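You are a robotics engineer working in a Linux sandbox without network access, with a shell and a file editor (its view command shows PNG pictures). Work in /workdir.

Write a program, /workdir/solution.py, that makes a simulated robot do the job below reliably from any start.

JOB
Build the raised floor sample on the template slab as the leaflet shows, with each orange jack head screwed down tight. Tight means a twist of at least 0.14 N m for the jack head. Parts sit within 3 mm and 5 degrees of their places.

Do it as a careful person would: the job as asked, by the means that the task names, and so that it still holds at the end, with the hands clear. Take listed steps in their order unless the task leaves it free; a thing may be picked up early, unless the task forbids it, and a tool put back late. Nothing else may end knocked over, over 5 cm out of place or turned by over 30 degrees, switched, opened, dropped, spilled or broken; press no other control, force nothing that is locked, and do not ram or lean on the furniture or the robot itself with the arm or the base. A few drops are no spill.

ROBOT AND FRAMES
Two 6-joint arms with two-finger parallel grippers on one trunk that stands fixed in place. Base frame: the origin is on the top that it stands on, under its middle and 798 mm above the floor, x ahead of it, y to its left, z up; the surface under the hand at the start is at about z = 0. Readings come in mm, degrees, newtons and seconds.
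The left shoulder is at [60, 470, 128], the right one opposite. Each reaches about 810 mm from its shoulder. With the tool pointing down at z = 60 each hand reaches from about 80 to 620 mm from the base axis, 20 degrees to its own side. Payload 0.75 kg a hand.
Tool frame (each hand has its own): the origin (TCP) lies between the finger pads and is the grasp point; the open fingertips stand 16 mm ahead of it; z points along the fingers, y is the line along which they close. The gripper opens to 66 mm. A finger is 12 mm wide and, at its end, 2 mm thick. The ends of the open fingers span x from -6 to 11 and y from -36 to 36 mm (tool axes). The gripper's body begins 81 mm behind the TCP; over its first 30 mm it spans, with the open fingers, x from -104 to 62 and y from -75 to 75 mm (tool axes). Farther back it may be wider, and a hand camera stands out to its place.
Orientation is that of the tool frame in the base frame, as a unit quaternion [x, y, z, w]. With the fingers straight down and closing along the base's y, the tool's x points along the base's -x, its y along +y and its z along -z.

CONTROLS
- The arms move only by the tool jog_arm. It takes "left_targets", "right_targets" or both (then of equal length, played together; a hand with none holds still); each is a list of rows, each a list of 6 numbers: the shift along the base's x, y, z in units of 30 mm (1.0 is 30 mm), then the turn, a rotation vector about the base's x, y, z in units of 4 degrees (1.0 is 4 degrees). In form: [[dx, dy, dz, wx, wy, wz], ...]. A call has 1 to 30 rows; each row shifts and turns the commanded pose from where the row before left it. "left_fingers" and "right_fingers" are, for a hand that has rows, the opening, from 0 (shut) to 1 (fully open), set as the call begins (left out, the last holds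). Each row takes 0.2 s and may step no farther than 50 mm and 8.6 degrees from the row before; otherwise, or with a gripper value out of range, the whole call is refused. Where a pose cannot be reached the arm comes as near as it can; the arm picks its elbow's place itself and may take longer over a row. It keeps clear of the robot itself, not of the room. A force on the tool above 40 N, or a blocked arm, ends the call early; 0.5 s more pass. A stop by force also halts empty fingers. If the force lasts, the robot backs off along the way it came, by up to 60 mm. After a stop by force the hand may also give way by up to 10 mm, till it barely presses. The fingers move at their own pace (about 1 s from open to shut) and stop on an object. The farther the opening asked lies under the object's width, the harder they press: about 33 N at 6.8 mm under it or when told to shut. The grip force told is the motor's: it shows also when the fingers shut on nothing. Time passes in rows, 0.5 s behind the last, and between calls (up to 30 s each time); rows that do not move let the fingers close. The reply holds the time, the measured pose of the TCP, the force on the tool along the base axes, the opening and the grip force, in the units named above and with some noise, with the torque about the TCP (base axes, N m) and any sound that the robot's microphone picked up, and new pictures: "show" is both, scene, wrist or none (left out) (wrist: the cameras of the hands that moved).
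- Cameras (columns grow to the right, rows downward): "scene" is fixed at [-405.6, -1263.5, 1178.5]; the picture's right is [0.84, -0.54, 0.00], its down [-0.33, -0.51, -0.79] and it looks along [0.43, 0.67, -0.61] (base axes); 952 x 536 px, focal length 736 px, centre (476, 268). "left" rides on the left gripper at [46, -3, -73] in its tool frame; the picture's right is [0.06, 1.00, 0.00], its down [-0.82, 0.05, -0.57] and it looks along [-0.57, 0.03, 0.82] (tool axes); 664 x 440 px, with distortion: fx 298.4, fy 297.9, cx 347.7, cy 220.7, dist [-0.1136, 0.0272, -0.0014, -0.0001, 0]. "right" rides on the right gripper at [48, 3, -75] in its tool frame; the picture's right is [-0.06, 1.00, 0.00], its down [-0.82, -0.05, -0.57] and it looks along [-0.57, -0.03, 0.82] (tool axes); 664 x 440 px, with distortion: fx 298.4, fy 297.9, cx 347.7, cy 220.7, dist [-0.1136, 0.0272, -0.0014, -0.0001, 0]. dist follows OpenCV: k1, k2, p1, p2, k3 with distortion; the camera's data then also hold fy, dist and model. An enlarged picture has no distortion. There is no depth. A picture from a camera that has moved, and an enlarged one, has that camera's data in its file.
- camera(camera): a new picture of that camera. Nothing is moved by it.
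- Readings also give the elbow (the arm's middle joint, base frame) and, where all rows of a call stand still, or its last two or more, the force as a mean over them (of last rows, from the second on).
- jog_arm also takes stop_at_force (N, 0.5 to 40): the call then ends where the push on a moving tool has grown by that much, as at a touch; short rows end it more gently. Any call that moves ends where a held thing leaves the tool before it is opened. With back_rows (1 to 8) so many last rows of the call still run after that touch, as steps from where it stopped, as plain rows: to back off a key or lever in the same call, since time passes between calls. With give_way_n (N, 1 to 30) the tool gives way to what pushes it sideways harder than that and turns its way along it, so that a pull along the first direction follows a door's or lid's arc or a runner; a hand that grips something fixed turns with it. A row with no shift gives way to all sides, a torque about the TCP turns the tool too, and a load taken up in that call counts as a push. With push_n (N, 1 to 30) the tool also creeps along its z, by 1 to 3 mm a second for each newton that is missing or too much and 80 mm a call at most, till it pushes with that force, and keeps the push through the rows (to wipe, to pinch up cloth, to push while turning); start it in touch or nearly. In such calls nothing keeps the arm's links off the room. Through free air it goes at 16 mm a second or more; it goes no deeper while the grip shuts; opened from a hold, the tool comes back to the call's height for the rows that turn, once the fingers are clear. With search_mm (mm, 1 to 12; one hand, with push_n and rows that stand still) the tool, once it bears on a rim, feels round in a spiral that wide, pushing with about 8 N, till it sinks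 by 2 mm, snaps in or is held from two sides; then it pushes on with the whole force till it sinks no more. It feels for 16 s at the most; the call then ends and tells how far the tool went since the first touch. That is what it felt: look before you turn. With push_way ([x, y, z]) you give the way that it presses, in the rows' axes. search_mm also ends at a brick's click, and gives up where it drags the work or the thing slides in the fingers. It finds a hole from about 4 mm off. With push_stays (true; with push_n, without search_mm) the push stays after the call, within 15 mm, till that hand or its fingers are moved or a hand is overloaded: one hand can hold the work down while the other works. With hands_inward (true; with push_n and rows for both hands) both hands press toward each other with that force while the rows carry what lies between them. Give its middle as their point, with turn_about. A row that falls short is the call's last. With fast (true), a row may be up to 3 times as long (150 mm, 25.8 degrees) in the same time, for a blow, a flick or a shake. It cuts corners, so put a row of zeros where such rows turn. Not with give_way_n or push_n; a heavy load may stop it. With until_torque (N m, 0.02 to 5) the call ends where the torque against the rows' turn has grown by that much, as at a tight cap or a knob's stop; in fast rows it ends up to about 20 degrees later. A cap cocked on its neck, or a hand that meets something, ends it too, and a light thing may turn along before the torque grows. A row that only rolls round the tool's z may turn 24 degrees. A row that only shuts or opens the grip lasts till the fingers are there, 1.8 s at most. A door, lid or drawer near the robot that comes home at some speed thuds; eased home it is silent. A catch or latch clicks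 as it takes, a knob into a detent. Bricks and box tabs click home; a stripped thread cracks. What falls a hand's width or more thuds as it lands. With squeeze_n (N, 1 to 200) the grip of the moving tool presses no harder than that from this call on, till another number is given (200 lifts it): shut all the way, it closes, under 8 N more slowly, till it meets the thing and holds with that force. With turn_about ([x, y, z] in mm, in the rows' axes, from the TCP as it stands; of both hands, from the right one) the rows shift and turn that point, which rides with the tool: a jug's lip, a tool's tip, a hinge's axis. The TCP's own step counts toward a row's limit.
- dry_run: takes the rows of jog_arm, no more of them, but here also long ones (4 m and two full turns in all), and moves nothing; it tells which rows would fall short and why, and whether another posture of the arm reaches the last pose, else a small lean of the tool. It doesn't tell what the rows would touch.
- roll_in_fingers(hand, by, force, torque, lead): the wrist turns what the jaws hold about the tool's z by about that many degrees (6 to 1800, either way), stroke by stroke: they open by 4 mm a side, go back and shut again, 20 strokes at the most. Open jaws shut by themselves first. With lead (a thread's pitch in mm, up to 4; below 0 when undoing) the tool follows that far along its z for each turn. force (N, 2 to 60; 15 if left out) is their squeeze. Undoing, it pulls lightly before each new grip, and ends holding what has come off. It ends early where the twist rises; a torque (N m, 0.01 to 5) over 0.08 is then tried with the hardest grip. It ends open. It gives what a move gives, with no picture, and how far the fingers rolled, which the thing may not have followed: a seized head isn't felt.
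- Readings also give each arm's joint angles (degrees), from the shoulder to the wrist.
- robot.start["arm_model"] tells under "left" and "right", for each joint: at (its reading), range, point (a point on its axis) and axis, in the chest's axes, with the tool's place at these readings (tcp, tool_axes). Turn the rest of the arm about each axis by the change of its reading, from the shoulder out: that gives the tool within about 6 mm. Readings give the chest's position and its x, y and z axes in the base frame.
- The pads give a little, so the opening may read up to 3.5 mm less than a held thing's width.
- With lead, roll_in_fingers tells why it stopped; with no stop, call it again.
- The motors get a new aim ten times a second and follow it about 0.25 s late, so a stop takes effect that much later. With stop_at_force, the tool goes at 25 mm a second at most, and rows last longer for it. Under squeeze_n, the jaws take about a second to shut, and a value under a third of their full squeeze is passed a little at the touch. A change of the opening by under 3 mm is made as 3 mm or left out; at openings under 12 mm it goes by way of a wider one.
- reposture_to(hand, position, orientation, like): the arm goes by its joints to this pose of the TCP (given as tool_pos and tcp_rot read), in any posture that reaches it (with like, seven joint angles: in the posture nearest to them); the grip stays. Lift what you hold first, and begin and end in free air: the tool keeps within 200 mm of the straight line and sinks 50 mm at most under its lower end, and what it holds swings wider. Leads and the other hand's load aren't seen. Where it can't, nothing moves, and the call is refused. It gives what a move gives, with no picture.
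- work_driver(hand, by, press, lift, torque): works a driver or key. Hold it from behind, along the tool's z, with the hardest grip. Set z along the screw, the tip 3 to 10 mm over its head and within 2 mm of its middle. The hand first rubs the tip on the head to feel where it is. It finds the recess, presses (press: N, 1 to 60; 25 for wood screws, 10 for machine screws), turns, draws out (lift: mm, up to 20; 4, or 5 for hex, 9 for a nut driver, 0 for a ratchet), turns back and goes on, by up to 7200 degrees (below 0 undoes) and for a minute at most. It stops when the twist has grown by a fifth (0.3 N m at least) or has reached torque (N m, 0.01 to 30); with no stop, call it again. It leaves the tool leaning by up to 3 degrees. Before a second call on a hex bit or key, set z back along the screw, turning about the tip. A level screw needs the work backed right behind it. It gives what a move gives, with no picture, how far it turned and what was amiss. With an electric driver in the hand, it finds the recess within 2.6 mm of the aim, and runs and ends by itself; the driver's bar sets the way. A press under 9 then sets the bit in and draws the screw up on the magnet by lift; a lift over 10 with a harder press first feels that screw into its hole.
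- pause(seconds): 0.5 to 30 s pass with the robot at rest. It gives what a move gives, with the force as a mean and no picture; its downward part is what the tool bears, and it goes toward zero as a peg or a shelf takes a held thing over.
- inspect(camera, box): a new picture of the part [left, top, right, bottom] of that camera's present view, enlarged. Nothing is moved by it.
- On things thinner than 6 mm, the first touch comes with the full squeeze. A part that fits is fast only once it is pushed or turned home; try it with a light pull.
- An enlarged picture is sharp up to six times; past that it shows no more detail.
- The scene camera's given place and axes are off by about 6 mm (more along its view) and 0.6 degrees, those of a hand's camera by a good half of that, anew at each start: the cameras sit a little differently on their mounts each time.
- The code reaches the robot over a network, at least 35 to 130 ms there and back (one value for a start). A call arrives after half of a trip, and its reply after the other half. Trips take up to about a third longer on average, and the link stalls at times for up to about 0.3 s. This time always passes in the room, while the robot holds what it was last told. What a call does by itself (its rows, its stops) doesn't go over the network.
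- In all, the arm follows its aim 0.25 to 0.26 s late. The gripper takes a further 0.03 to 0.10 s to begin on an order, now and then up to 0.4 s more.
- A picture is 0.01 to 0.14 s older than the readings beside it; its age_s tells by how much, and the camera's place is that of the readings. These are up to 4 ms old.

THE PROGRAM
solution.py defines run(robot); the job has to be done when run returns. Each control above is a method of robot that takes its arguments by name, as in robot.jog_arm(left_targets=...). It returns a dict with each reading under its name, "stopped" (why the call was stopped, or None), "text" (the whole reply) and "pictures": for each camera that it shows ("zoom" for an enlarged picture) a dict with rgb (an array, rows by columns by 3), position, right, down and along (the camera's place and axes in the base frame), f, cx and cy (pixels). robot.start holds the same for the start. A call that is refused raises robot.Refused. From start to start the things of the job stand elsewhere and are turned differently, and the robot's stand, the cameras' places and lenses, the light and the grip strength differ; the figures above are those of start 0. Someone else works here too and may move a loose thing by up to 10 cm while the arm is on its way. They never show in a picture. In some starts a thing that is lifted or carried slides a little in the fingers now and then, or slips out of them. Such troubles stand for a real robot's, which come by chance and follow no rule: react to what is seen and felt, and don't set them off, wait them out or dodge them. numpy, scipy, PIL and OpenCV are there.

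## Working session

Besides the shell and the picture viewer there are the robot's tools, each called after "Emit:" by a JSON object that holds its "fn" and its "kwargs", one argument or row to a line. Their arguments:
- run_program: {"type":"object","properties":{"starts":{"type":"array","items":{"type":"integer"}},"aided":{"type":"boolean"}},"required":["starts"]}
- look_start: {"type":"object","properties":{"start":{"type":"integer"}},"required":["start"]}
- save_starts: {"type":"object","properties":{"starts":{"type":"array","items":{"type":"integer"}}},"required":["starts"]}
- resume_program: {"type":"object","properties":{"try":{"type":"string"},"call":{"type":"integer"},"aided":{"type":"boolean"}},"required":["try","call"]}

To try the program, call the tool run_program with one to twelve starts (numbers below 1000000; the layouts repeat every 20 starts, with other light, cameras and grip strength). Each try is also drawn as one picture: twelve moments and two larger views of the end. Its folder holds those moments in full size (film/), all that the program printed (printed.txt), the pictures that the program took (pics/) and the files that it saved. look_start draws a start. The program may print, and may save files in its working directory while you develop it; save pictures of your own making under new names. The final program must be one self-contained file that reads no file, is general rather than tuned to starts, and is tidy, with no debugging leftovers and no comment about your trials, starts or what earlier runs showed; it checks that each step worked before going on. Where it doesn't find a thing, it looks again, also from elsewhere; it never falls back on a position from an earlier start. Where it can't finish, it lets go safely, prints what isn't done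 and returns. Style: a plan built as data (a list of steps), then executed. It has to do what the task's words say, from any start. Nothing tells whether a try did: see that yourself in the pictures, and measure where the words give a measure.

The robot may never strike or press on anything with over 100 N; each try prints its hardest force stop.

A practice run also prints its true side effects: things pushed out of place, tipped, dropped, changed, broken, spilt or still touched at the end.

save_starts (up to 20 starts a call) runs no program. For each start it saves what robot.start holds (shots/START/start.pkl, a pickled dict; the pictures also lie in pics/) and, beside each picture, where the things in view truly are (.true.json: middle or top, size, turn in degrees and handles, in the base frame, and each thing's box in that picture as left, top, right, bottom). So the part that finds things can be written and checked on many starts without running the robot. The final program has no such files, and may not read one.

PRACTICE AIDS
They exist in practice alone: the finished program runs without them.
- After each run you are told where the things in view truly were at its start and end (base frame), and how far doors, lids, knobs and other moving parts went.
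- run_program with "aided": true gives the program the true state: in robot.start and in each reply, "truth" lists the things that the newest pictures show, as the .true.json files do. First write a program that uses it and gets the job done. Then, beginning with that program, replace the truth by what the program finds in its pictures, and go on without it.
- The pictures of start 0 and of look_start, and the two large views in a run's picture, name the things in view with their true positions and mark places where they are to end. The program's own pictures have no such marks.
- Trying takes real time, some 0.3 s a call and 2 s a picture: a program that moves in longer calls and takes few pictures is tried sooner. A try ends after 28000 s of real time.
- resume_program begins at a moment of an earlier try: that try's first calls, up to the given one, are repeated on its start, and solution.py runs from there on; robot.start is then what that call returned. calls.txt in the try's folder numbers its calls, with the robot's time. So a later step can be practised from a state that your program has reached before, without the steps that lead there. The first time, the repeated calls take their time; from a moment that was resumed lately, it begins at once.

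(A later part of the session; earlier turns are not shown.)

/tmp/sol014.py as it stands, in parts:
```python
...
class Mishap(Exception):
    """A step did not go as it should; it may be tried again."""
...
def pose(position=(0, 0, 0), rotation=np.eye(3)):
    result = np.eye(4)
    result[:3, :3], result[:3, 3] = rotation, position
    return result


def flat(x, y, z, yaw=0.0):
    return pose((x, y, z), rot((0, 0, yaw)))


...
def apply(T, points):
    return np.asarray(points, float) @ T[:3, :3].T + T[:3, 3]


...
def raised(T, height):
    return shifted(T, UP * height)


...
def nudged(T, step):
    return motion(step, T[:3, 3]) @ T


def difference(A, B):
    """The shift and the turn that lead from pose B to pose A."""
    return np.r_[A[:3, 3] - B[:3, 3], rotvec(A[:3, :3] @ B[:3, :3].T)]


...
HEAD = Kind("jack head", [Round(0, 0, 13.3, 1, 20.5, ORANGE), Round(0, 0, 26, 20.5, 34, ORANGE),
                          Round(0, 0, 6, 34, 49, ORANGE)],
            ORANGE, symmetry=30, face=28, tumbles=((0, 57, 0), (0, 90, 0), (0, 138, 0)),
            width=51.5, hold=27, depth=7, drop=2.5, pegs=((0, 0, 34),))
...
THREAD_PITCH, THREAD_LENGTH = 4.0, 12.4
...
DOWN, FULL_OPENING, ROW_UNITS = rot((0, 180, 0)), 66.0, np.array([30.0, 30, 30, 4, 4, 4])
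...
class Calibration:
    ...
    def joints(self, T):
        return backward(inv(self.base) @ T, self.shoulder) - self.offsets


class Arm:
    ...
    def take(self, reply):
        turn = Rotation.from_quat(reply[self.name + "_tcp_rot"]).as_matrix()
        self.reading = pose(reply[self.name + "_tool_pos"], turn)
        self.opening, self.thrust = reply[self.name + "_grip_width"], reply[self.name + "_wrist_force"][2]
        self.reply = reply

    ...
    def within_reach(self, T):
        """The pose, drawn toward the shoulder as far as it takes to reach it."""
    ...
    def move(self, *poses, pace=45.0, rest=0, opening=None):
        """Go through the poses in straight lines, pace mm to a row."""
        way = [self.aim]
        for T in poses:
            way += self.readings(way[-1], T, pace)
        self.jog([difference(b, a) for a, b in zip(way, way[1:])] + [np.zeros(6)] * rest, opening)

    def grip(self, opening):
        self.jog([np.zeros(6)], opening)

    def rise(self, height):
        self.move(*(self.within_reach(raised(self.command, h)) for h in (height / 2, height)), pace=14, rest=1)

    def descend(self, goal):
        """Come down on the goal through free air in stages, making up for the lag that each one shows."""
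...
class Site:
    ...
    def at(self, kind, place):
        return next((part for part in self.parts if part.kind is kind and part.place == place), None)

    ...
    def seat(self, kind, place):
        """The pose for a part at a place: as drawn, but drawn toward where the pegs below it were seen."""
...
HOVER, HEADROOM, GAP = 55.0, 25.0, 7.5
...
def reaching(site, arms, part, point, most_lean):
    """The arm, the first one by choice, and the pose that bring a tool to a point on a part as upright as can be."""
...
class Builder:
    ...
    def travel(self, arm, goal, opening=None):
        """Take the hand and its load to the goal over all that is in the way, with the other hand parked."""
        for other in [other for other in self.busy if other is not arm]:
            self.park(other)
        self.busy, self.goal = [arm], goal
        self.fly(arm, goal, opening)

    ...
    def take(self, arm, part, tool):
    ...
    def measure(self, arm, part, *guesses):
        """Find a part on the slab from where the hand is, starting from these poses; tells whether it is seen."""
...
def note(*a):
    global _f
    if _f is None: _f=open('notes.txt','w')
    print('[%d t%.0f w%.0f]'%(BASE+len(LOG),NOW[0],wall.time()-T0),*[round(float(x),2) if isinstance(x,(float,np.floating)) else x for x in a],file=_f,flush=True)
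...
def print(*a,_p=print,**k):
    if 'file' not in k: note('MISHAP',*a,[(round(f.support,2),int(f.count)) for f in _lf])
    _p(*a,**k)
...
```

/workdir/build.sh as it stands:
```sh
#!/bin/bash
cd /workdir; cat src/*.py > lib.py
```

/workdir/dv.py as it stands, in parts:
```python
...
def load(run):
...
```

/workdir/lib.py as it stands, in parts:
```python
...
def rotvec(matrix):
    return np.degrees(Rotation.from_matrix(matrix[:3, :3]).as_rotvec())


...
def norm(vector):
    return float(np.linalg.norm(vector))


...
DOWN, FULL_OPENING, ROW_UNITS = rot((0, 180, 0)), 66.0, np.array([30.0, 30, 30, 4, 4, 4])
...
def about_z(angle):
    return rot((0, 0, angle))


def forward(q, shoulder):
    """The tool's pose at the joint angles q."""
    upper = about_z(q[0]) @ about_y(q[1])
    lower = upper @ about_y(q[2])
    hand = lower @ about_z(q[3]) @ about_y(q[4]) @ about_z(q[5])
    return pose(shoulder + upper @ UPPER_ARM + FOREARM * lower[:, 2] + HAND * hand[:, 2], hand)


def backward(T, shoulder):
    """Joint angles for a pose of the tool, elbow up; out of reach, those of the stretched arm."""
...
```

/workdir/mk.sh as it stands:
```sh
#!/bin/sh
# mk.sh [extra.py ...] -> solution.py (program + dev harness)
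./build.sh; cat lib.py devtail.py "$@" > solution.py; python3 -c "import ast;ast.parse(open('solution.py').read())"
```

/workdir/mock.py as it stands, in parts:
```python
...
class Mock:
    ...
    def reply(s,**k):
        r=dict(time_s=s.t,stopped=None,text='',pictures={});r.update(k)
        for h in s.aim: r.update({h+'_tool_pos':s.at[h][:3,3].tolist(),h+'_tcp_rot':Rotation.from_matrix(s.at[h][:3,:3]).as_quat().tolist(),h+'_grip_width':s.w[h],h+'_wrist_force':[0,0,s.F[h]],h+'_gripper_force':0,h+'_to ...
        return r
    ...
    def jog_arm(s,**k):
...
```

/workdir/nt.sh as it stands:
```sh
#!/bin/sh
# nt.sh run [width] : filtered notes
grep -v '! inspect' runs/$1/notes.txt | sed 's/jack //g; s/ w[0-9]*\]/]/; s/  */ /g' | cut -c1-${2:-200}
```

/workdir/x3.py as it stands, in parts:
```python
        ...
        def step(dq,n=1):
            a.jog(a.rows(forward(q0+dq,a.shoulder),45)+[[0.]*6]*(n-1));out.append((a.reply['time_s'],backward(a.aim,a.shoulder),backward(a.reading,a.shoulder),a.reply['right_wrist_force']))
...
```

```bash
cd /workdir && sed -n '198,212p' runs/014_start47/calls.txt | cut -c1-150; grep -h twist runs/014_*/notes.txt | grep -v roll_in | cut -c1-260; python3 - <<'E'
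import pickle
S=pickle.load(open('runs/014_start47/snaps.pkl','rb'));print({k:v['call'] for k,v in S.items()})
st=pickle.load(open('shots/0/start.pkl','rb'))
print([(j['range']) for j in st['arm_model']['left']['joints']] if 'joints' in st['arm_model']['left'] else st['arm_model']['left'])
E
cat > mkres.py <<'E'
import sys,pickle,base64,zlib
s=pickle.load(open('runs/%s/snaps.pkl'%sys.argv[1],'rb'))[int(sys.argv[2])]
open('x_res.py','w').write("RESUME=pickle.loads(zlib.decompress(base64.b64decode(%r)))\nUNTIL=%s\n"%(base64.b64encode(zlib.compress(pickle.dumps(s))),sys.argv[3] if len(sys.argv)>3 else 99))
print('call',s['call'])
E
```

```text
198 274.7 s jog_arm
199 275.5 s jog_arm
200 276.2 s jog_arm
201 277.2 s jog_arm
202 278.7 s jog_arm
203 278.8 s inspect
204 280.9 s jog_arm
205 280.9 s inspect
206 282.1 s jog_arm
207 283.2 s jog_arm
208 284.0 s jog_arm
209 284.7 s jog_arm
210 352.1 s roll_in_fingers
211 353.2 s jog_arm
212 354.2 s jog_arm
[270 t448 w703]   twist 0.0:0.04 0.5:-0.11 1.4:-0.24 2.2:-0.28 4.0:-0.23 5.4:-0.29 7.0:-0.29 8.3:-0.28 10.1:-0.22 11.6:-0.26 13.5:-0.22 15.3:-0.18 16.5:-0.14 20.9:-0.16 25.0:-0.08 29.1:-0.04 33.5:-0.05
[245 t454 w712]   twist 0.0:-0.06 0.3:-0.14 1.5:-0.32 2.6:-0.29 4.2:-0.28 5.9:-0.26 7.4:-0.29 8.6:-0.29 10.1:-0.26 11.9:-0.29 13.4:-0.25 15.0:-0.22 16.7:-0.23 21.0:-0.15 25.2:-0.12 29.4:-0.11 33.8:0.00
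[245 t438 w684]   twist 0.0:-0.01 0.2:-0.15 1.1:-0.22 2.2:-0.32 3.9:-0.24 5.6:-0.33 6.6:-0.28 8.3:-0.28 10.2:-0.24 11.5:-0.26 12.8:-0.21 14.6:-0.21 16.4:-0.20 20.4:-0.18 24.9:-0.09 28.9:-0.08 33.2:-0.06
[244 t455 w726]   twist 0.0:0.01 0.2:-0.21 0.8:-0.27 2.4:-0.30 4.1:-0.32 5.3:-0.28 7.0:-0.31 8.8:-0.27 10.3:-0.29 11.9:-0.26 13.5:-0.20 15.3:-0.20 16.8:-0.19 21.1:-0.13 25.4:-0.14 29.2:-0.08 33.3:-0.11
[243 t445 w701]   twist 0.0:0.00 0.3:-0.13 1.1:-0.26 2.3:-0.28 3.8:-0.28 5.0:-0.30 6.8:-0.30 8.6:-0.23 9.8:-0.27 11.8:-0.19 13.4:-0.21 14.9:-0.20 16.2:-0.19 20.9:-0.15 25.2:-0.07 29.8:-0.01 33.5:-0.03
[244 t448 w722]   twist 0.0:-0.01 0.5:-0.16 1.4:-0.26 2.8:-0.30 4.4:-0.24 5.8:-0.24 7.3:-0.27 8.8:-0.27 10.4:-0.24 12.2:-0.22 13.8:-0.19 15.3:-0.17 16.8:-0.17 21.1:-0.11 25.5:-0.07 29.5:-0.02 33.4:-0.05
[266 t454 w712]   twist 0.0:-0.02 0.4:-0.14 1.3:-0.24 2.3:-0.26 3.7:-0.31 5.4:-0.29 6.9:-0.29 8.3:-0.25 10.4:-0.25 11.6:-0.22 13.0:-0.21 14.8:-0.22 16.2:-0.19 20.7:-0.16 24.9:-0.13 29.0:-0.09 33.3:-0.06
{1: 34, 2: 80, 3: 108, 4: 138, 5: 169, 6: 203}
{'at': [54.81, 32.11, 0.0, 43.57, 0.02, 105.28, 54.32], 'range': [[-175.0, 175.0], [-104.0, 70.0], [0.0, 0.0], [2.0, 178.0], [-175.0, 175.0], [-105.0, 126.0], [-175.0, 175.0]], 'point': [[60.0, 470.0, -48.0], [60.0, 470.0, 0.0], [60.0, 470.0, 0.0], [181.0, 298.4, 222.5], [292.6, 140.1, 271.9], [348.5, 60.9, 296.7], [347.4, 62.3, 191.9]], 'axis': [[0.0, 0.0, -1.0], [0.8173, 0.5763, 0.0], [0.0, 0.0, 0.0], [0.8173, 0.5763, 0.0], [-0.5584, 0.7919, -0.2473], [0.8173, 0.5762, -0.0003], [0.0099, -0.0135, 0.9999]], 'slides': [False, False, False, False, False, False, False], 'tcp': [346.6, 63.6, 96.9], 'tool_axes': [[-0.9999, 0.0078, 0.0092], [0.0079, 0.9999, 0.0134], [-0.0091, 0.0135, -0.9999]]}
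```

```bash
cd /workdir && python3 mkres.py 014_start47 6 7 && cat > x6.py <<'E'
def rows(a,steps,**k):
    a.take(a.robot.jog_arm(**{a.name+'_targets':(np.array(steps)/ROW_UNITS).tolist()},**k))
    if not a.reply['stopped']:
        for s in steps: a.aim=nudged(a.aim,s)
    return a.reply['stopped']
def st(a,tag):
    r=a.reply;note('   ',tag,'q5',r[a.name+'_joint angles'][6],'lag',difference(a.reading,a.aim),'F',np.array(r[a.name+'_wrist_force']),'M',r[a.name+'_torque'],'w',a.opening,'z',a.tool[2,3])
def screw(self,step):
    part=self.site.at(HEAD,step.place)
    arm,tool=reaching(self.site,self.busy_first,part,apply(part.T,(0,0,HEAD.hold)),6)
    def home(): return raised(self.site.seat(HEAD,step.place),-THREAD_LENGTH)
    def thread_left():
        self.travel(arm,raised(tool,HOVER-8),FULL_OPENING)
        if not self.measure(arm,part,*(raised(home(),share*THREAD_LENGTH) for share in (0,0.5,1))): raise Mishap("the jack head isn't seen in its place")
        return part.T[2,3]-home()[2,3]
    def wound(T): return T@flat(0,0,0,-160-arm.model.joints(T)[5])
    left=thread_left();note('left',left);total=0;done=False
    for k in range(5):
        grasp=wound(pose(apply(home(),(0,0,HEAD.hold+max(left,0)-3)),tool[:3,:3]))
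        arm.move(arm.within_reach(raised(grasp,38)));st(arm,'free')
        arm.descend(grasp);arm.grip(0);st(arm,'grip');arm.move(raised(arm.command,-10),pace=5);st(arm,'load')
        q0=arm.reply[arm.name+'_joint angles'][6]
        for n in ([7]*7+[4] if k==0 else [27,26]):
            s=rows(arm,[np.r_[0,0,0,arm.aim[:3,2]*6]]*n,until_torque=0.17);st(arm,'roll')
            if s:
                note(arm.reply['text'][:400]);arm.aim=arm.reading;done=True;break
        if done:
            rows(arm,[np.zeros(6)]*3);st(arm,'rest')
            for i in range(12):
                if arm.reply[arm.name+'_torque'][2]>0.26: break
                rows(arm,[np.r_[0,0,0,arm.aim[:3,2]*3]]);st(arm,'fin')
        d=arm.reply[arm.name+'_joint angles'][6]-q0;total+=d;left-=d/90;note('total',total,'left',left)
        if not done: arm.move(raised(arm.command,10),pace=5)
        st(arm,'unload');arm.grip(66);st(arm,'open');arm.rise(38);st(arm,'up')
        if done: break
    note('left',thread_left());st(arm,'hover')
    grasp=wound(pose(apply(home(),(0,0,HEAD.hold-3)),tool[:3,:3]))
    arm.move(arm.within_reach(raised(grasp,38)));arm.descend(grasp);arm.grip(0);arm.move(raised(arm.command,-10),pace=5);out=[]
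    for i in range(24):
        rows(arm,[np.r_[0,0,0,arm.aim[:3,2]*(2 if i<4 else 6)]]);out.append('%.1f:%.2f'%(arm.reply[arm.name+'_joint angles'][6],arm.reply[arm.name+'_torque'][2]))
        if 'crack' in arm.reply['text']: out.append('CRACK')
    note(' '.join(out));arm.move(raised(arm.command,10),pace=5);arm.grip(66);arm.rise(40);note('left',thread_left())
Builder.screw=screw
E
./mk.sh x_res.py x6.py
```

```text
call 203
```

Emit:
{"fn": "resume_program", "kwargs": {
  "try": "014_start47",
  "call": 203
}}

```text
start 47: the program ran to its end; ended at 471 s after 101 calls; force stops 0; side effects: none; picture: runs/015_start47/film.png
truly, at the start (base frame, mm): jack foot middle [512.0, 427.0, 29.0], turned 123.0 degrees; jack foot middle [523.0, -278.0, 29.0], turned -99.0 degrees; jack foot middle [298.0, 321.0, 29.0], turned 149.0 degrees; jack foot middle [281.0, -255.0, 29.0], turned 25.0 degrees; pine batten middle [350.0, -175.0, 31.0], turned 0.0 degrees; drilled floorboard middle [530.0, -90.0, 17.0], turned 0.0 degrees; pine batten middle [350.0, 215.0, 31.0], turned 0.0 degrees; drilled floorboard middle [530.0, 130.0, 17.0], turned 0.0 degrees; jack head middle [312.0, 423.0, 35.0], turned 37.0 degrees; jack head middle [417.0, -258.0, 35.0], turned -177.0 degrees; jack head middle [496.0, 305.0, 35.0], turned -145.0 degrees; jack head middle [328.0, -403.0, 35.0], turned 123.0 degrees; template slab middle [345.0, 20.0, 22.0], turned -90.0 degrees; teal work board middle [495.0, 20.0, 5.0], turned -90.0 degrees; leaflet middle [684.0, 20.0, 142.0], turned -90.0 degrees
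truly, at the end (base frame, mm): jack foot middle [285.0, 115.0, 49.0], turned 90.0 degrees; jack foot middle [412.0, -82.0, 55.0], turned -86.0 degrees; jack foot middle [406.0, 115.0, 49.0], turned 90.0 degrees; jack foot middle [286.0, -75.0, 49.0], turned 90.0 degrees; pine batten middle [350.0, -175.0, 31.0], turned 0.0 degrees; drilled floorboard middle [530.0, -90.0, 17.0], turned 0.0 degrees; pine batten middle [350.0, 215.0, 31.0], turned 0.0 degrees; drilled floorboard middle [530.0, 130.0, 17.0], turned 0.0 degrees; jack head middle [312.0, 423.0, 35.0], turned 37.0 degrees; jack head middle [417.0, -258.0, 35.0], turned -177.0 degrees; jack head middle [496.0, 305.0, 35.0], turned -145.0 degrees; jack head middle [412.0, -82.0, 87.0], turned -146.0 degrees
the fingers met something
the fingers met something
the fingers met something
the fingers met something
the jack head isn't seen in its place
the fingers met something
the fingers met something
the fingers met something
the fingers met something
Not done: screw jack head at (60, -95); set jack head at (-60, -95); screw jack head at (-60, -95); set jack head at (60, 95); screw jack head at (60, 95); set jack head at (-60, 95); screw jack head at (-60, 95); set batten at (60, 0); set batten at (-60, 0); set floorboard at (0, 28.5); set floorboard at (0, -28.5); check floorboard at (0, 28.5)
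```

```bash
cd /workdir && ./nt.sh 015_start47 230 | head -70
```

```text
[203 t0] STEP 6 screw head at (60, -95)
[203 t0] reaching right [409.2 -69.8 88.9 180. -90. ]
[205 t281] locate [(0.77, 208)] slab [347. 23.7 35. 0. 0.8] corr [ 0.1 -0.1 -0.8 0.1 0.1 0. ]
[205 t281] refit head 0.77 [ 0.3 -0.6 12.2 -1.2 0.5 -0. ]
[205 t281] refit head 0.77 [ 0.4 -0.7 6.2 -1.1 0.5 -0. ]
[205 t281] refit head 0.78 [ 0.3 -0.9 0.2 -1.4 0.5 -0. ]
[205 t281] measured True head [ 60.4 -95.5 27.2 1.5 120. ]
[205 t281] left 12.58
[206 t285] free q5 -159.6 lag [ 1.7 -1. -3. -2.1 0.9 -0.4] F [3.3 2.8 0.8] M [-0.07, 0.1, -0.03] w 65.9 z 120.85
[211 t288] down [-1.5 0.1 -1.7 0.2 0.1 0.2] F -0.4
[212 t290] grip q5 -160.2 lag [ -1.1 -0.1 -10.7 -2.8 1.4 0.2] F [1.8 2. 0.5] M [0.06, 0.0, -0.03] w 49.4 z 84.87
[213 t291] load q5 -160.2 lag [-1.1 -0.1 -1. -2.5 1.1 0.2] F [-0.5 0.8 8.1] M [-0.16, 0.16, 0.0] w 49.4 z 84.62
[214 t293] roll q5 -118.9 lag [-1.4 -0.1 -1. -2. 1.3 0.6] F [-2.3 -2.3 -0.5] M [0.02, -0.18, 0.06] w 49.4 z 84.69
[215 t295] roll q5 -77.3 lag [-1.2 0.1 -1.5 -1.3 1.9 0.5] F [2.6 2.8 6.2] M [-0.29, 0.0, 0.04] w 49.4 z 84.29
[216 t297] roll q5 -35.4 lag [-0.1 1.2 -2.5 -0.4 1.6 0.5] F [4.2 5.3 5.4] M [-0.18, -0.09, 0.02] w 49.4 z 83.42
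[217 t299] roll q5 6.6 lag [ 1.7 0.1 -2.3 -0. 0.8 0.4] F [2. 3. 4.8] M [-0.07, -0.19, 0.03] w 49.4 z 83.68
[218 t301] roll q5 49.1 lag [ 2.1 -1.9 -2.4 -0.4 0.1 0.2] F [4. 3.2 5.9] M [-0.29, -0.02, 0.04] w 49.4 z 83.53
[219 t303] roll q5 91.3 lag [ 1. -3.1 -2.7 -0.9 -0.2 0.2] F [-0.9 -2. 0.3] M [-0.08, 0.06, 0.06] w 49.4 z 83.16
[220 t305] roll q5 133.9 lag [-0.8 -3.3 -2. -1.7 -0.1 0.1] F [-4.7 -5.8 0.3] M [0.02, -0.1, 0.04] w 49.4 z 83.73
[221 t306] roll q5 157.7 lag [-1.3 -2.5 -1.7 -2. 0.3 0.3] F [-5.1 -5.5 0.4] M [0.0, -0.06, 0.04] w 49.4 z 83.99
[221 t306] total 317.9 left 9.05
[222 t307] unload q5 158.0 lag [-1.3 -2.3 -4.9 -2.2 0.5 0. ] F [-2.8 -4.1 -1.8] M [0.06, -0.09, 0.0] w 49.4 z 90.77
[223 t309] open q5 158.0 lag [-1.2 -1.6 -5. -2. 0.5 0. ] F [ 1. 1.2 -0.1] M [-0.05, 0.02, 0.02] w 65.9 z 90.7
[224 t310] up q5 158.3 lag [ 0.6 -0.5 -9.4 -2.5 0.6 -0.4] F [-0.5 -1.5 -2. ] M [0.12, -0.05, 0.0] w 65.9 z 124.24
[226 t319] free q5 -159.2 lag [ 0.3 -1.4 1.5 -2. 0.9 -0.8] F [-2.9 -3.5 -1.2] M [-0.01, -0.02, -0.01] w 65.9 z 121.87
[230 t323] down [-1.2 1.4 -0.3 0. 0.1 0.2] F -0.1
[231 t324] grip q5 -160.3 lag [-0.9 -0.8 -9.4 -3. 1.6 -0.2] F [1.2 0.9 0.5] M [0.05, -0.1, 0.01] w 49.1 z 82.66
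[232 t325] load q5 -160.3 lag [-0.4 -0.3 0.1 -2.4 1.1 -0.2] F [1.7 2. 6.8] M [-0.27, 0.1, -0.03] w 49.1 z 82.24
[233 t332] roll q5 0.5 lag [-4.1 4. 1.9 0.7 1.5 0.4] F [2.4 3.5 7.6] M [0.15, 0.36, 0.03] w 48.9 z 84.49
[234 t338] roll q5 157.7 lag [-0.2 -1.1 2.7 -1.3 -0.2 -0.2] F [-2.9 -2.9 0.5] M [0.09, -0.08, -0.01] w 48.9 z 85.01
[234 t338] total 635.9 left 5.52
[235 t339] unload q5 158.0 lag [-0.7 -1.7 -2.2 -1.8 0.1 -0.4] F [-3.3 -3.9 -2.6] M [0.05, -0.1, 0.03] w 48.9 z 90.04
[236 t341] open q5 158.0 lag [-0.9 -1.6 -2.2 -1.8 0.3 -0.5] F [0.2 0.8 0.1] M [-0.08, 0.03, 0.02] w 65.9 z 90.05
[237 t342] up q5 158.1 lag [-0.1 -0.5 -7.4 -2.3 0.5 -0.4] F [-1.7 -2.4 -1.9] M [0.07, -0.03, 0.02] w 65.9 z 122.68
[239 t351] free q5 -159.0 lag [ 1. 0.2 2.3 -1.8 0.6 -1. ] F [0.4 1.1 1.2] M [-0.05, 0.08, -0.01] w 65.9 z 119.1
[241 t353] MISHAP the fingers met something [(0.77, 68), (0.78, 71)]
[243 t355] reaching right [409.1 -70.3 89.2 180. -60. ]
[245 t358] locate [(0.73, 134)] slab [347.5 24.1 35. 0. 0.8] corr [ 0. 0.1 -0.5 -0.1 0. -0. ]
[245 t358] refit head 0.51 [ 8.3 -4.7 7.5 0.4 -1.2 -0. ]
[245 t358] refit head 0.57 [ 7.6 -5.3 2.3 -0.1 1. 0. ]
[245 t358] refit head 0.11 [-0.6 -0.1 -2.2 0. -0.1 0. ]
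[245 t358] measured True head [ 67.7 -100. 23. 1. 120. ]
[245 t358] left 8.45
[246 t361] free q5 -159.0 lag [ 1.4 1.2 4.4 -1.8 0.4 -1. ] F [0.4 0.6 0.3] M [0.0, 0.03, 0.01] w 65.9 z 124.19
[248 t363] MISHAP the fingers met something [(0.57, 46), (0.14, 12)]
[250 t366] reaching right [ 417. -74.9 85. 180. -120. ]
[252 t370] locate [(0.74, 88)] slab [347.1 23.9 35. 0. 0.8] corr [ 0.1 0.1 -0.7 -0.1 0.1 -0. ]
[252 t370] refit head 0.46 [ 9.5 -4.2 6.7 0.7 -1. 0. ]
[252 t370] refit head 0.5 [10.1 -5.4 2.7 -0.5 -1.8 -0. ]
[252 t370] refit head 0.37 [ 9.5 -6. -2. -1.6 -1. -0. ]
[252 t370] measured True head [ 70.2 -100.1 23.5 1.9 120. ]
[252 t370] left 8.9
[253 t374] free q5 -159.0 lag [ 1.1 2.4 2.5 -1.8 0.6 -0.9] F [1.9 2.9 1.1] M [-0.09, 0.08, -0.03] w 65.9 z 122.68
[255 t376] MISHAP the fingers met something [(0.5, 46), (0.37, 35)]
[257 t379] reaching right [417.8 -75. 85.5 180. -30. ]
[259 t381] locate [(0.61, 105)] slab [347.2 24.3 35. 0. 0.9] corr [ 0.1 0. -0.9 -0. 0.1 -0. ]
[259 t381] refit head 0.57 [ 6.6 -5.7 6.8 -0.7 0.7 -0. ]
[259 t381] refit head 0.58 [ 6.7 -5.9 1.1 -0.6 0.7 -0. ]
[259 t381] refit head 0.15 [ 0.4 -0.9 -2.9 0.6 -1. -0. ]
[259 t381] measured True head [ 66.8 -100.6 21.9 1. 120. ]
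[259 t381] left 7.31
[260 t384] free q5 -159.0 lag [ 0.9 1.5 -7.5 -2.6 1.2 -0.8] F [ 3.5 4.4 -0.3] M [0.03, -0.01, 0.03] w 65.9 z 110.97
[262 t385] MISHAP the fingers met something [(0.58, 52), (0.16, 14)]
[264 t388] reaching right [ 415.8 -75. 83.9 180. -150. ]
[266 t393] locate [(0.68, 28)] slab [346.9 24.3 35. 0. 0.8] corr [ 0. -0. -0.6 0. 0. 0. ]
[266 t393] refit head 0.06 [ 0.5 1.6 0.4 0.6 0.2 -0. ]
[266 t393] refit head 0.15 [ 4.9 0.8 0.3 -0.1 -0.8 0. ]
[266 t393] refit head 0.2 [ 5.2 -1.1 0.7 -0.2 -1. -0. ]
[266 t393] measured False head [ 66.8 -100.6 21.9 1. 120. ]
[266 t393] MISHAP the head isn't seen in its place [(0.15, 14), (0.2, 17)]
```

```bash
cd /workdir && cat > t42.py <<'E'
import pickle,sys,numpy as np
from lib import *
np.set_printoptions(suppress=True,precision=2,linewidth=200)
def jac(q,sh):
    T=forward(q,sh);J=[]
    for i in range(6):
        d=np.zeros(6);d[i]=.01
        e=difference(forward(q+d,sh),T)/.01;J.append(np.r_[e[:3]/1000*180/np.pi,e[3:]])
    return np.array(J).T
run=sys.argv[1];L=pickle.load(open('runs/%s/log.pkl'%run,'rb'))
S=pickle.load(open('runs/014_start47/snaps.pkl','rb'))[6]
h='right';sh=np.array([60,-470,128.]);aim=S['arms'][0][2];rows=[]
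for n,name,k,r,_ in L:
    if name!='jog_arm' or h+'_targets' not in k: continue
    for s in k[h+'_targets']: aim=nudged(aim,np.array(s)*ROW_UNITS)
    T=pose(r[h+'_tool_pos'],Rotation.from_quat(r[h+'_tcp_rot']).as_matrix())
    q=backward(T,sh);dq=backward(aim,sh)-q
    tau=jac(q,sh).T@np.r_[r[h+'_wrist_force'],r[h+'_torque']]
    if n<243: print(n,'q',q.round(),'dq',dq,'tau',tau)
E
python3 t42.py 015_start47
```

```text
204 q [ 48.  39.  48.  -0.  95. -40.] dq [ 0.62 -1.62  3.6  -1.24 -2.84  0.42] tau [-0.15 -0.76 -0.75 -0.02 -0.27  0.02]
206 q [  49.   39.   51.   -2.   94. -160.] dq [-0.07 -2.31  3.44  0.72 -3.35 -0.38] tau [-0.34 -0.33 -0.97 -0.11 -0.72  0.02]
207 q [  49.   39.   51.   -2.   94. -160.] dq [-0.08 -2.29  3.39  0.72 -3.31 -0.39] tau [-0.48 -0.12 -0.78 -0.17 -0.68 -0.  ]
208 q [  49.   39.   56.   -2.   88. -160.] dq [-0.18 -3.37  3.59  0.96 -3.52 -0.65] tau [-0.1  -0.5  -2.01 -0.12 -1.6   0.03]
209 q [  49.   38.   59.   -2.   85. -160.] dq [-0.29 -3.06  3.11  0.98 -3.4  -0.61] tau [ 0.05 -0.41 -1.86 -0.04 -1.46  0.01]
210 q [  49.   38.   60.   -1.   84. -160.] dq [-0.3  -2.95  3.48  0.71 -3.64 -0.39] tau [ 0.47 -0.25 -1.71  0.14 -1.38 -0.  ]
211 q [  49.   38.   61.   -1.   83. -160.] dq [-0.36 -2.73  2.67  0.59 -2.98 -0.24] tau [ 0.5  -0.04 -1.68  0.21 -1.46 -0.  ]
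212 q [  49.   38.   61.   -2.   83. -160.] dq [-0.37 -2.7   2.69  0.75 -3.   -0.27] tau [-0.04 -0.42 -0.85  0.03 -0.58  0.03]
213 q [  49.   37.   62.   -2.   82. -160.] dq [-0.38 -1.97  3.28  0.76 -3.91 -0.21] tau [ 0.47 -4.01 -2.21  0.15  0.2  -0.01]
214 q [  49.   37.   62.   -1.   82. -119.] dq [-0.24 -1.71  2.82  0.34 -3.45  0.37] tau [ 0.16  0.27  0.81 -0.08  0.51 -0.06]
215 q [ 48.  37.  62.  -0.  82. -77.] dq [ 0.11 -1.71  2.73 -0.6  -3.26  0.79] tau [-0.   -3.19 -2.55 -0.22 -0.53 -0.04]
216 q [ 48.  37.  63.   0.  80. -35.] dq [ 0.27 -1.35  1.92 -0.97 -1.88  0.93] tau [ 0.22 -3.06 -3.21 -0.11 -1.28 -0.02]
217 q [48. 36. 64. -0. 79.  7.] dq [ 0.35 -0.77  0.91 -0.59 -0.64  0.86] tau [ 0.3  -2.75 -2.41 -0.09 -0.81 -0.03]
218 q [48. 36. 65. -1. 78. 49.] dq [ 0.25 -0.35  0.16  0.14 -0.13  0.46] tau [-0.39 -3.11 -2.84 -0.4  -0.83 -0.05]
219 q [49. 35. 65. -1. 78. 91.] dq [ 0.04 -0.17 -0.23  0.72 -0.15  0.15] tau [-0.29  0.04  0.54 -0.15  0.52 -0.06]
220 q [ 49.  36.  65.  -2.  79. 134.] dq [-0.29 -0.4   0.31  1.22 -1.18 -0.34] tau [-0.15  0.09  1.72 -0.12  1.41 -0.04]
221 q [ 49.  36.  64.  -2.  80. 158.] dq [-0.35 -0.85  1.16  1.1  -2.08 -0.19] tau [ 0.11  0.08  1.72 -0.    1.46 -0.04]
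222 q [ 49.  36.  62.  -2.  82. 158.] dq [-0.33 -1.2   1.16  1.03 -1.96 -0.42] tau [-0.33  1.02  1.63 -0.13  0.88  0.  ]
223 q [ 49.  36.  62.  -2.  82. 158.] dq [-0.34 -1.23  1.2   0.94 -1.82 -0.42] tau [ 0.05  0.04 -0.3  -0.01 -0.26 -0.02]
224 q [ 49.  36.  56.  -2.  89. 158.] dq [-0.35 -2.17  1.97  1.16 -2.08 -0.7 ] tau [-0.33  0.93  0.78 -0.07  0.16  0.  ]
225 q [ 49.  38.  52.  -1.  93. -93.] dq [ 0.3  -1.91  3.56 -0.48 -3.84 -0.3 ] tau [-0.15  0.63  1.89 -0.02  1.46 -0.02]
226 q [  49.   39.   51.   -2.   93. -159.] dq [-0.11 -1.87  3.52  0.62 -3.82 -0.77] tau [-0.1   0.65  1.25 -0.03  0.89  0.01]
227 q [  49.   39.   51.   -2.   93. -159.] dq [-0.12 -1.86  3.52  0.62 -3.81 -0.66] tau [-0.15  0.31  0.7  -0.04  0.54 -0.  ]
228 q [  49.   39.   57.   -2.   87. -160.] dq [-0.2  -2.62  3.01  0.83 -3.33 -0.77] tau [ 0.51 -0.53 -1.65  0.19 -1.2   0.07]
229 q [  49.   38.   59.   -2.   85. -160.] dq [-0.32 -3.07  3.43  0.92 -3.72 -0.76] tau [ 0.    0.02 -1.73 -0.07 -1.56 -0.  ]
230 q [  49.   38.   60.   -1.   83. -160.] dq [-0.44 -3.02  3.46  0.77 -3.72 -0.69] tau [-0.14 -0.16 -1.61 -0.1  -1.32  0.02]
231 q [  49.   38.   61.   -1.   83. -160.] dq [-0.31 -2.78  3.09  0.77 -3.59 -0.56] tau [-0.15 -0.43 -0.61 -0.11 -0.39 -0.01]
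232 q [  49.   37.   62.   -1.   82. -160.] dq [-0.28 -1.96  3.48  0.72 -4.08 -0.57] tau [ 0.   -3.41 -2.37 -0.12 -0.23  0.03]
233 q [49. 36. 64.  1. 79.  1.] dq [-0.02 -0.35  0.99 -1.6  -1.09  0.65] tau [ 0.28 -4.04 -3.21  0.49 -0.75 -0.02]
234 q [ 49.  36.  64.  -2.  79. 158.] dq [-0.31 -0.34  1.13  1.01 -1.64 -0.66] tau [ 0.11 -0.21  0.76  0.06  0.7   0.01]
235 q [ 49.  36.  63.  -2.  81. 158.] dq [-0.35 -0.86  1.09  1.09 -1.7  -0.89] tau [-0.04  1.45  1.92 -0.04  0.92 -0.03]
236 q [ 49.  36.  63.  -2.  81. 158.] dq [-0.32 -0.91  1.19  0.95 -1.83 -0.91] tau [ 0.22 -0.   -0.13  0.04 -0.07 -0.02]
237 q [ 49.  36.  56.  -2.  88. 158.] dq [-0.41 -1.85  1.8   1.14 -2.03 -0.8 ] tau [-0.15  0.94  1.12 -0.02  0.51 -0.02]
238 q [ 49.  38.  52.  -1.  92. -93.] dq [ 0.25 -1.79  3.68 -0.5  -3.99 -0.43] tau [-0.25  0.59  1.24 -0.07  0.89  0.02]
239 q [  49.   39.   52.   -2.   93. -159.] dq [-0.2  -1.95  3.83  0.71 -3.7  -1.13] tau [ 0.22 -0.55 -0.48  0.1  -0.11  0.  ]
240 q [  49.   39.   52.   -2.   93. -159.] dq [-0.21 -2.    3.89  0.71 -3.71 -1.14] tau [-0.11  0.13 -0.12 -0.02 -0.11 -0.01]
241 q [  49.   37.   57.   -2.   87. -160.] dq [-0.31 -0.92  4.14  1.09 -4.2  -1.42] tau [ 0.08 -6.7  -3.57 -0.47  0.44  0.12]
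242 q [  49.   37.   57.   -2.   87. -160.] dq [-0.3  -0.97  4.24  1.09 -4.25 -1.41] tau [ 0.32 -6.83 -3.91 -0.4   0.19  0.1 ]
```

```bash
cd /workdir && cat > t43.py <<'E'
import pickle,sys,numpy as np,glob,re
from lib import *
from dv import tool
np.set_printoptions(suppress=True,precision=2,linewidth=200)
for s in (40,43,47,51,52,53,55,58):
    L=pickle.load(open('runs/014_start%d/log.pkl'%s,'rb'))
    for h,side in (('right',-1),('left',1)):
        sh=np.array([60,470*side,128.])
        first=[r for n,name,k,r,_ in L if h+'_tool_pos' in r][0]
        import json
        # start reading: from the start picture's camera is not available; use the snapshot aim and undo the rows
        S=pickle.load(open('runs/014_start%d/snaps.pkl'%s,'rb'))[1];aim=S['arms'][h=='left'][2]
        for n,name,k,r,_ in L[:S['call']][::-1]:
            if name=='jog_arm' and h+'_targets' in k:
                for st in k[h+'_targets'][::-1]: aim=nudged(aim,-np.array(st)*ROW_UNITS)
        start=aim;A=[];B=[];Q=[];P=[]
        for n,name,k,r,_ in L:
            if name=='roll_in_fingers' or r.get('stopped'): break
            if name!='jog_arm' or h+'_targets' not in k: continue
            for st in k[h+'_targets']: aim=nudged(aim,np.array(st)*ROW_UNITS)
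            T=tool(r,h)
            if abs(r[h+'_wrist_force'][2])>5 or np.any(k[h+'_targets'][-1]): continue
            q=backward(T,sh);H=about_z(q[0])
            A.append(np.c_[aim[:3,:3],H]);B.append(difference(T,aim)[3:]);P.append(difference(T,aim)[:3])
        x=np.linalg.lstsq(np.vstack(A)[:, [0,1,2,3,4]],np.concatenate(B),rcond=None)[0]
        res=(np.vstack(A)[:,:5]@x-np.concatenate(B)).reshape(-1,3)
        print(s,h,len(A),'start',start[:3,3].round(1),'to DOWN (tool)',rotvec(start[:3,:3].T@DOWN),'fit',x[:3],'sag',x[3:],'res',res.std(0),'pos lag',np.mean(P,0))
E
python3 t43.py; python3 - <<'E'
import pickle
L=pickle.load(open('/workdir/runs/015_start47/log.pkl','rb'))
print(L[10][3]['text'][:1200])
E
```

```text
40 right 36 start [ 302.2 -183.5  300.3] to DOWN (tool) [-0.46 -0.34  0.23] fit [-0.98 -0.58 -0.07] sag [-0.2  1.1] res [0.48 0.59 0.18] pos lag [-1.21 -1.24 -0.31]
40 left 25 start [339.2  95.7 225.5] to DOWN (tool) [ 0.8  -0.57 -0.34] fit [ 0.9  -0.5   0.03] sag [-0.13  0.98] res [0.45 0.52 0.21] pos lag [-0.79 -0.33  1.17]
43 right 31 start [ 395.4 -261.5  226.7] to DOWN (tool) [-0.46 -0.69  0.11] fit [-0.64 -0.71 -0.02] sag [-0.04  1.03] res [0.43 0.54 0.18] pos lag [-0.95  0.69 -1.3 ]
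43 left 26 start [350.9  38.5 224.5] to DOWN (tool) [ 0.92 -0.46 -0.23] fit [ 0.88 -0.59  0.08] sag [-0.15  1.06] res [0.45 0.52 0.16] pos lag [-2.47  1.83  4.4 ]
47 right 30 start [ 330.  -123.5  225.5] to DOWN (tool) [-0.8  -0.57  0.34] fit [-0.88 -0.46  0.07] sag [0.05 1.12] res [0.45 0.51 0.14] pos lag [ 0.4  -0.74  1.25]
47 left 25 start [325.1 137.6 264.2] to DOWN (tool) [ 0.69 -0.46 -0.34] fit [ 0.91 -0.45 -0.03] sag [-0.02  1.02] res [0.38 0.54 0.19] pos lag [-1.49  1.98  1.26]
51 right 30 start [ 294.3 -195.3  310.7] to DOWN (tool) [-0.34 -0.57  0.34] fit [-0.85 -0.58  0.07] sag [-0.05  0.99] res [0.45 0.62 0.15] pos lag [-2.21 -2.03 -1.07]
51 left 26 start [339.7  95.1 225.7] to DOWN (tool) [ 0.8  -0.34 -0.23] fit [ 0.76 -0.35 -0.05] sag [-0.15  1.07] res [0.46 0.52 0.15] pos lag [-1.4   1.77  2.68]
52 right 31 start [ 381.2 -287.7  227. ] to DOWN (tool) [-0.46 -0.69  0.11] fit [-0.54 -0.78  0.07] sag [-0.01  0.89] res [0.39 0.58 0.18] pos lag [0.42 0.95 1.28]
52 left 26 start [286.3  35.3 263.2] to DOWN (tool) [ 0.92 -0.46 -0.34] fit [ 0.86 -0.52 -0.01] sag [-0.2   1.15] res [0.48 0.53 0.2 ] pos lag [-2.54  2.14  1.95]
53 right 30 start [ 394. -300.  250.] to DOWN (tool) [-0.34 -0.57 -0.  ] fit [-0.56 -0.94 -0.1 ] sag [-0.14  0.98] res [0.32 0.62 0.18] pos lag [-0.9   0.06 -0.33]
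53 left 25 start [351.   34.9 227.5] to DOWN (tool) [ 0.57 -0.34 -0.34] fit [ 0.84 -0.53 -0.03] sag [-0.22  1.18] res [0.34 0.47 0.22] pos lag [-2.2   1.56  2.85]
55 right 30 start [ 300.4 -185.9  296.5] to DOWN (tool) [-0.46 -0.34  0.34] fit [-0.82 -0.58  0.11] sag [0.01 1.12] res [0.44 0.57 0.18] pos lag [-0.94 -3.41 -1.63]
55 left 26 start [337.7 100.7 225.5] to DOWN (tool) [ 0.8  -0.57 -0.34] fit [ 0.88 -0.59 -0.03] sag [-0.1   1.11] res [0.42 0.55 0.18] pos lag [-0.21  0.93  1.87]
58 right 37 start [ 337.9 -245.3  276.2] to DOWN (tool) [-0.46 -0.69  0.23] fit [-0.68 -0.68  0.04] sag [-0.02  1.02] res [0.4  0.6  0.19] pos lag [-0.77 -2.15  0.03]
58 left 29 start [349.1  50.6 224.9] to DOWN (tool) [ 0.8  -0.57 -0.34] fit [ 0.85 -0.62  0.07] sag [-0.14  1.09] res [0.46 0.51 0.2 ] pos lag [-0.5   1.15  2.7 ]
time_s: 293.1
left_tool_pos: [232.9, 428.4, 303.1]
left_tcp_rot: [0.145, 0.989, 0.001, 0.005]
left_wrist_force: [0.1, -0.1, 0.7]
left_torque: [-0.01, 0.0, -0.01]
left_grip_width: 65.9
left_gripper_force: 0.0
left_joint angles: [13.7, -32.4, 0.0, 105.0, -0.2, 106.8, -3.1]
left_elbow: [-47.0, 495.9, 412.9]
right_tool_pos: [406.4, -79.7, 84.8]
right_tcp_rot: [0.994, -0.106, 0.004, 0.011]
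right_wrist_force: [-2.3, -2.3, -0.5]
right_torque: [0.02, -0.18, 0.06]
right_grip_width: 49.4
right_gripper_force: 25.0
right_joint angles: [48.8, 37.0, 0.0, 62.0, -1.2, 81.7, -118.9]
right_elbow: [209.9, -298.0, 332.0]
right joints allow a turn about the tool's z of: [290.0, -50.0]
chest position: [-0.1, 0.0, 128.0]
chest axes: [[1.0, 0.0, 0.0], [0.0, 1.0, 0.0], [0.0, 0.0, 1.0]]
```

```bash
cd /workdir && sed -i "s/aim=S\['arms'\]\[0\]\[2\];/aim=S['arms'][0][2]@pose(rotation=rot((-.8,-.57,.34)));/" t42.py && sed -i "s/if n<243: print(n,'q',q.round(),'dq',dq,'tau',tau)/if n<243: print(n,int(q[5]),'lag',difference(T,aim).round(1),'dq',dq,'tau',tau)/" t42.py && python3 t42.py 015_start47; python3 - <<'E'
import pickle,numpy as np,glob
from lib import *
from dv import tool
print([[round(norm(difference(tool(s,h),pose(rotation=DOWN))[3:]),1) for h in('left','right')] for s in (pickle.load(open(f,'rb')) for f in sorted(glob.glob('shots/*/start.pkl')))])
E
```

```text
204 -40 lag [ 2.5  0.8  3.9 -0.4  0.7  0.2] dq [ 0.25 -1.55  3.47 -0.27 -2.71  0.43] tau [-0.15 -0.76 -0.75 -0.02 -0.27  0.02]
206 -159 lag [ 1.7 -1.  -3.  -1.2  0.8 -0.1] dq [ 0.14 -1.52  2.08  0.18 -1.95  0.14] tau [-0.34 -0.33 -0.97 -0.11 -0.72  0.02]
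207 -159 lag [ 1.6 -1.  -3.1 -1.2  0.8 -0.1] dq [ 0.13 -1.5   2.02  0.18 -1.92  0.13] tau [-0.48 -0.12 -0.78 -0.17 -0.68 -0.  ]
208 -159 lag [  1.6  -0.7 -12.   -2.1   1.3  -0.1] dq [ 0.03 -2.66  2.35  0.4  -2.19 -0.06] tau [-0.1  -0.5  -2.01 -0.12 -1.6   0.03]
209 -160 lag [  0.2  -0.9 -11.7  -2.2   1.4   0.1] dq [-0.07 -2.39  1.93  0.41 -2.08  0.02] tau [ 0.05 -0.41 -1.86 -0.04 -1.46  0.01]
210 -160 lag [-0.1  0.3 -8.9 -1.8  1.4  0.3] dq [-0.09 -2.29  2.32  0.14 -2.33  0.25] tau [ 0.47 -0.25 -1.71  0.14 -1.38 -0.  ]
211 -160 lag [ -1.5   0.2 -11.1  -1.7   1.5   0.5] dq [-0.15 -2.07  1.5   0.02 -1.67  0.4 ] tau [ 0.5  -0.04 -1.68  0.21 -1.46 -0.  ]
212 -160 lag [ -1.1  -0.1 -10.7  -1.8   1.3   0.5] dq [-0.15 -2.04  1.52  0.18 -1.69  0.37] tau [-0.04 -0.42 -0.85  0.03 -0.58  0.03]
213 -160 lag [-1.1 -0.1 -1.  -1.5  1.   0.6] dq [-0.16 -1.32  2.14  0.19 -2.61  0.45] tau [ 0.47 -4.01 -2.21  0.15  0.2  -0.01]
214 -118 lag [-1.4 -0.1 -1.  -1.3  0.6  1. ] dq [-0.29 -0.92  1.43  0.47 -1.87  0.63] tau [ 0.16  0.27  0.81 -0.08  0.51 -0.06]
215 -77 lag [-1.2  0.1 -1.5 -1.3  0.9  0.9] dq [-0.17 -1.19  1.81  0.17 -2.21  0.69] tau [-0.   -3.19 -2.55 -0.22 -0.53 -0.04]
216 -35 lag [-0.1  1.2 -2.5 -1.   0.8  0.8] dq [-0.11 -1.37  1.93  0.04 -1.9   0.69] tau [ 0.22 -3.06 -3.21 -0.11 -1.28 -0.02]
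217 6 lag [ 1.7  0.1 -2.3 -1.   0.7  0.7] dq [ 0.07 -1.3   1.85  0.15 -1.72  0.76] tau [ 0.3  -2.75 -2.41 -0.09 -0.81 -0.03]
218 49 lag [ 2.1 -1.9 -2.4 -1.2  0.7  0.6] dq [ 0.22 -1.12  1.53  0.23 -1.71  0.76] tau [-0.39 -3.11 -2.84 -0.4  -0.83 -0.05]
219 91 lag [ 1.  -3.1 -2.7 -1.1  0.8  0.6] dq [ 0.27 -0.78  0.87  0.1  -1.41  0.86] tau [-0.29  0.04  0.54 -0.15  0.52 -0.06]
220 133 lag [-0.8 -3.3 -2.  -1.3  0.8  0.5] dq [ 0.08 -0.54  0.57  0.22 -1.48  0.58] tau [-0.15  0.09  1.72 -0.12  1.41 -0.04]
221 157 lag [-1.3 -2.5 -1.7 -1.3  0.9  0.7] dq [ 0.02 -0.67  0.85  0.11 -1.72  0.71] tau [ 0.11  0.08  1.72 -0.    1.46 -0.04]
222 157 lag [-1.3 -2.3 -4.9 -1.4  1.1  0.4] dq [ 0.04 -1.02  0.85  0.05 -1.59  0.46] tau [-0.33  1.02  1.63 -0.13  0.88  0.  ]
223 157 lag [-1.2 -1.6 -5.  -1.2  1.1  0.4] dq [ 0.03 -1.05  0.88 -0.04 -1.46  0.46] tau [ 0.05  0.04 -0.3  -0.01 -0.26 -0.02]
224 158 lag [ 0.6 -0.5 -9.4 -1.7  1.2 -0. ] dq [ 0.01 -1.96  1.62  0.2  -1.71  0.05] tau [-0.33  0.93  0.78 -0.07  0.16  0.  ]
225 -92 lag [ 0.3 -1.2  1.2 -1.1  0.9 -0.3] dq [ 0.1  -1.12  2.19  0.04 -2.43 -0.17] tau [-0.15  0.63  1.89 -0.02  1.46 -0.02]
226 -159 lag [ 0.3 -1.4  1.5 -1.1  0.8 -0.4] dq [ 0.09 -1.09  2.18  0.07 -2.43 -0.24] tau [-0.1   0.65  1.25 -0.03  0.89  0.01]
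227 -159 lag [ 0.3 -1.4  1.5 -1.1  0.8 -0.3] dq [ 0.09 -1.08  2.17  0.07 -2.43 -0.13] tau [-0.15  0.31  0.7  -0.04  0.54 -0.  ]
228 -159 lag [ 0.3 -1.3 -8.1 -1.8  1.2 -0.2] dq [ 0.01 -1.92  1.79  0.27 -2.   -0.17] tau [ 0.51 -0.53 -1.65  0.19 -1.2   0.07]
229 -160 lag [ -0.1  -0.6 -10.1  -2.2   1.4  -0. ] dq [-0.1  -2.39  2.25  0.35 -2.41 -0.13] tau [ 0.    0.02 -1.73 -0.07 -1.56 -0.  ]
230 -160 lag [-1.2  0.7 -9.7 -2.   1.5  0.2] dq [-0.22 -2.36  2.3   0.19 -2.42 -0.04] tau [-0.14 -0.16 -1.61 -0.1  -1.32  0.02]
231 -160 lag [-0.9 -0.8 -9.4 -2.   1.5  0.2] dq [-0.09 -2.12  1.93  0.19 -2.29  0.09] tau [-0.15 -0.43 -0.61 -0.11 -0.39 -0.01]
232 -160 lag [-0.4 -0.3  0.1 -1.4  1.   0.1] dq [-0.06 -1.31  2.35  0.15 -2.78  0.09] tau [ 0.   -3.41 -2.37 -0.12 -0.23  0.03]
233 0 lag [-4.1  4.   1.9 -0.3  1.2  0.7] dq [-0.33 -0.8   1.8  -0.78 -2.04  0.5 ] tau [ 0.28 -4.04 -3.21  0.49 -0.75 -0.02]
234 157 lag [-0.2 -1.1  2.7 -0.5  0.4  0.2] dq [ 0.06 -0.16  0.83  0.02 -1.28  0.25] tau [ 0.11 -0.21  0.76  0.06  0.7   0.01]
235 158 lag [-0.7 -1.7 -2.2 -1.   0.7 -0.1] dq [ 0.02 -0.68  0.78  0.11 -1.34 -0.01] tau [-0.04  1.45  1.92 -0.04  0.92 -0.03]
236 158 lag [-0.9 -1.6 -2.2 -1.   0.9 -0.1] dq [ 0.05 -0.73  0.88 -0.03 -1.47 -0.02] tau [ 0.22 -0.   -0.13  0.04 -0.07 -0.02]
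237 158 lag [-0.1 -0.5 -7.4 -1.5  1.1 -0. ] dq [-0.04 -1.65  1.46  0.18 -1.66 -0.03] tau [-0.15  0.94  1.12 -0.02  0.51 -0.02]
238 -92 lag [-0.1 -0.9  3.  -1.   0.8 -0.4] dq [ 0.05 -1.01  2.31  0.02 -2.58 -0.31] tau [-0.25  0.59  1.24 -0.07  0.89  0.02]
239 -158 lag [ 1.   0.2  2.3 -0.9  0.5 -0.7] dq [ 0.01 -1.18  2.5   0.16 -2.32 -0.59] tau [ 0.22 -0.55 -0.48  0.1  -0.11  0.  ]
240 -158 lag [ 1.   0.4  2.2 -0.9  0.5 -0.7] dq [-0.   -1.23  2.56  0.16 -2.33 -0.6 ] tau [-0.11  0.13 -0.12 -0.02 -0.11 -0.01]
241 -159 lag [ 1.8  0.5 13.3 -0.5 -0.3 -0.8] dq [-0.09 -0.23  2.94  0.52 -2.89 -0.81] tau [ 0.08 -6.7  -3.57 -0.47  0.44  0.12]
242 -159 lag [ 2.   0.6 13.3 -0.5 -0.3 -0.8] dq [-0.08 -0.28  3.04  0.52 -2.93 -0.8 ] tau [ 0.32 -6.83 -3.91 -0.4   0.19  0.1 ]
[[1.0, 0.6], [1.0, 0.8], [0.9, 0.8], [0.9, 0.7], [1.1, 0.9], [0.6, 0.7], [1.1, 0.7], [1.1, 0.5], [1.0, 0.8], [1.0, 0.8], [1.1, 0.8], [0.8, 0.9], [1.0, 0.7], [1.1, 0.7], [1.0, 0.9], [0.9, 0.9], [1.1, 0.8], [0.7, 0.9], [1.0, 0.9], [1.0, 0.8]]
```

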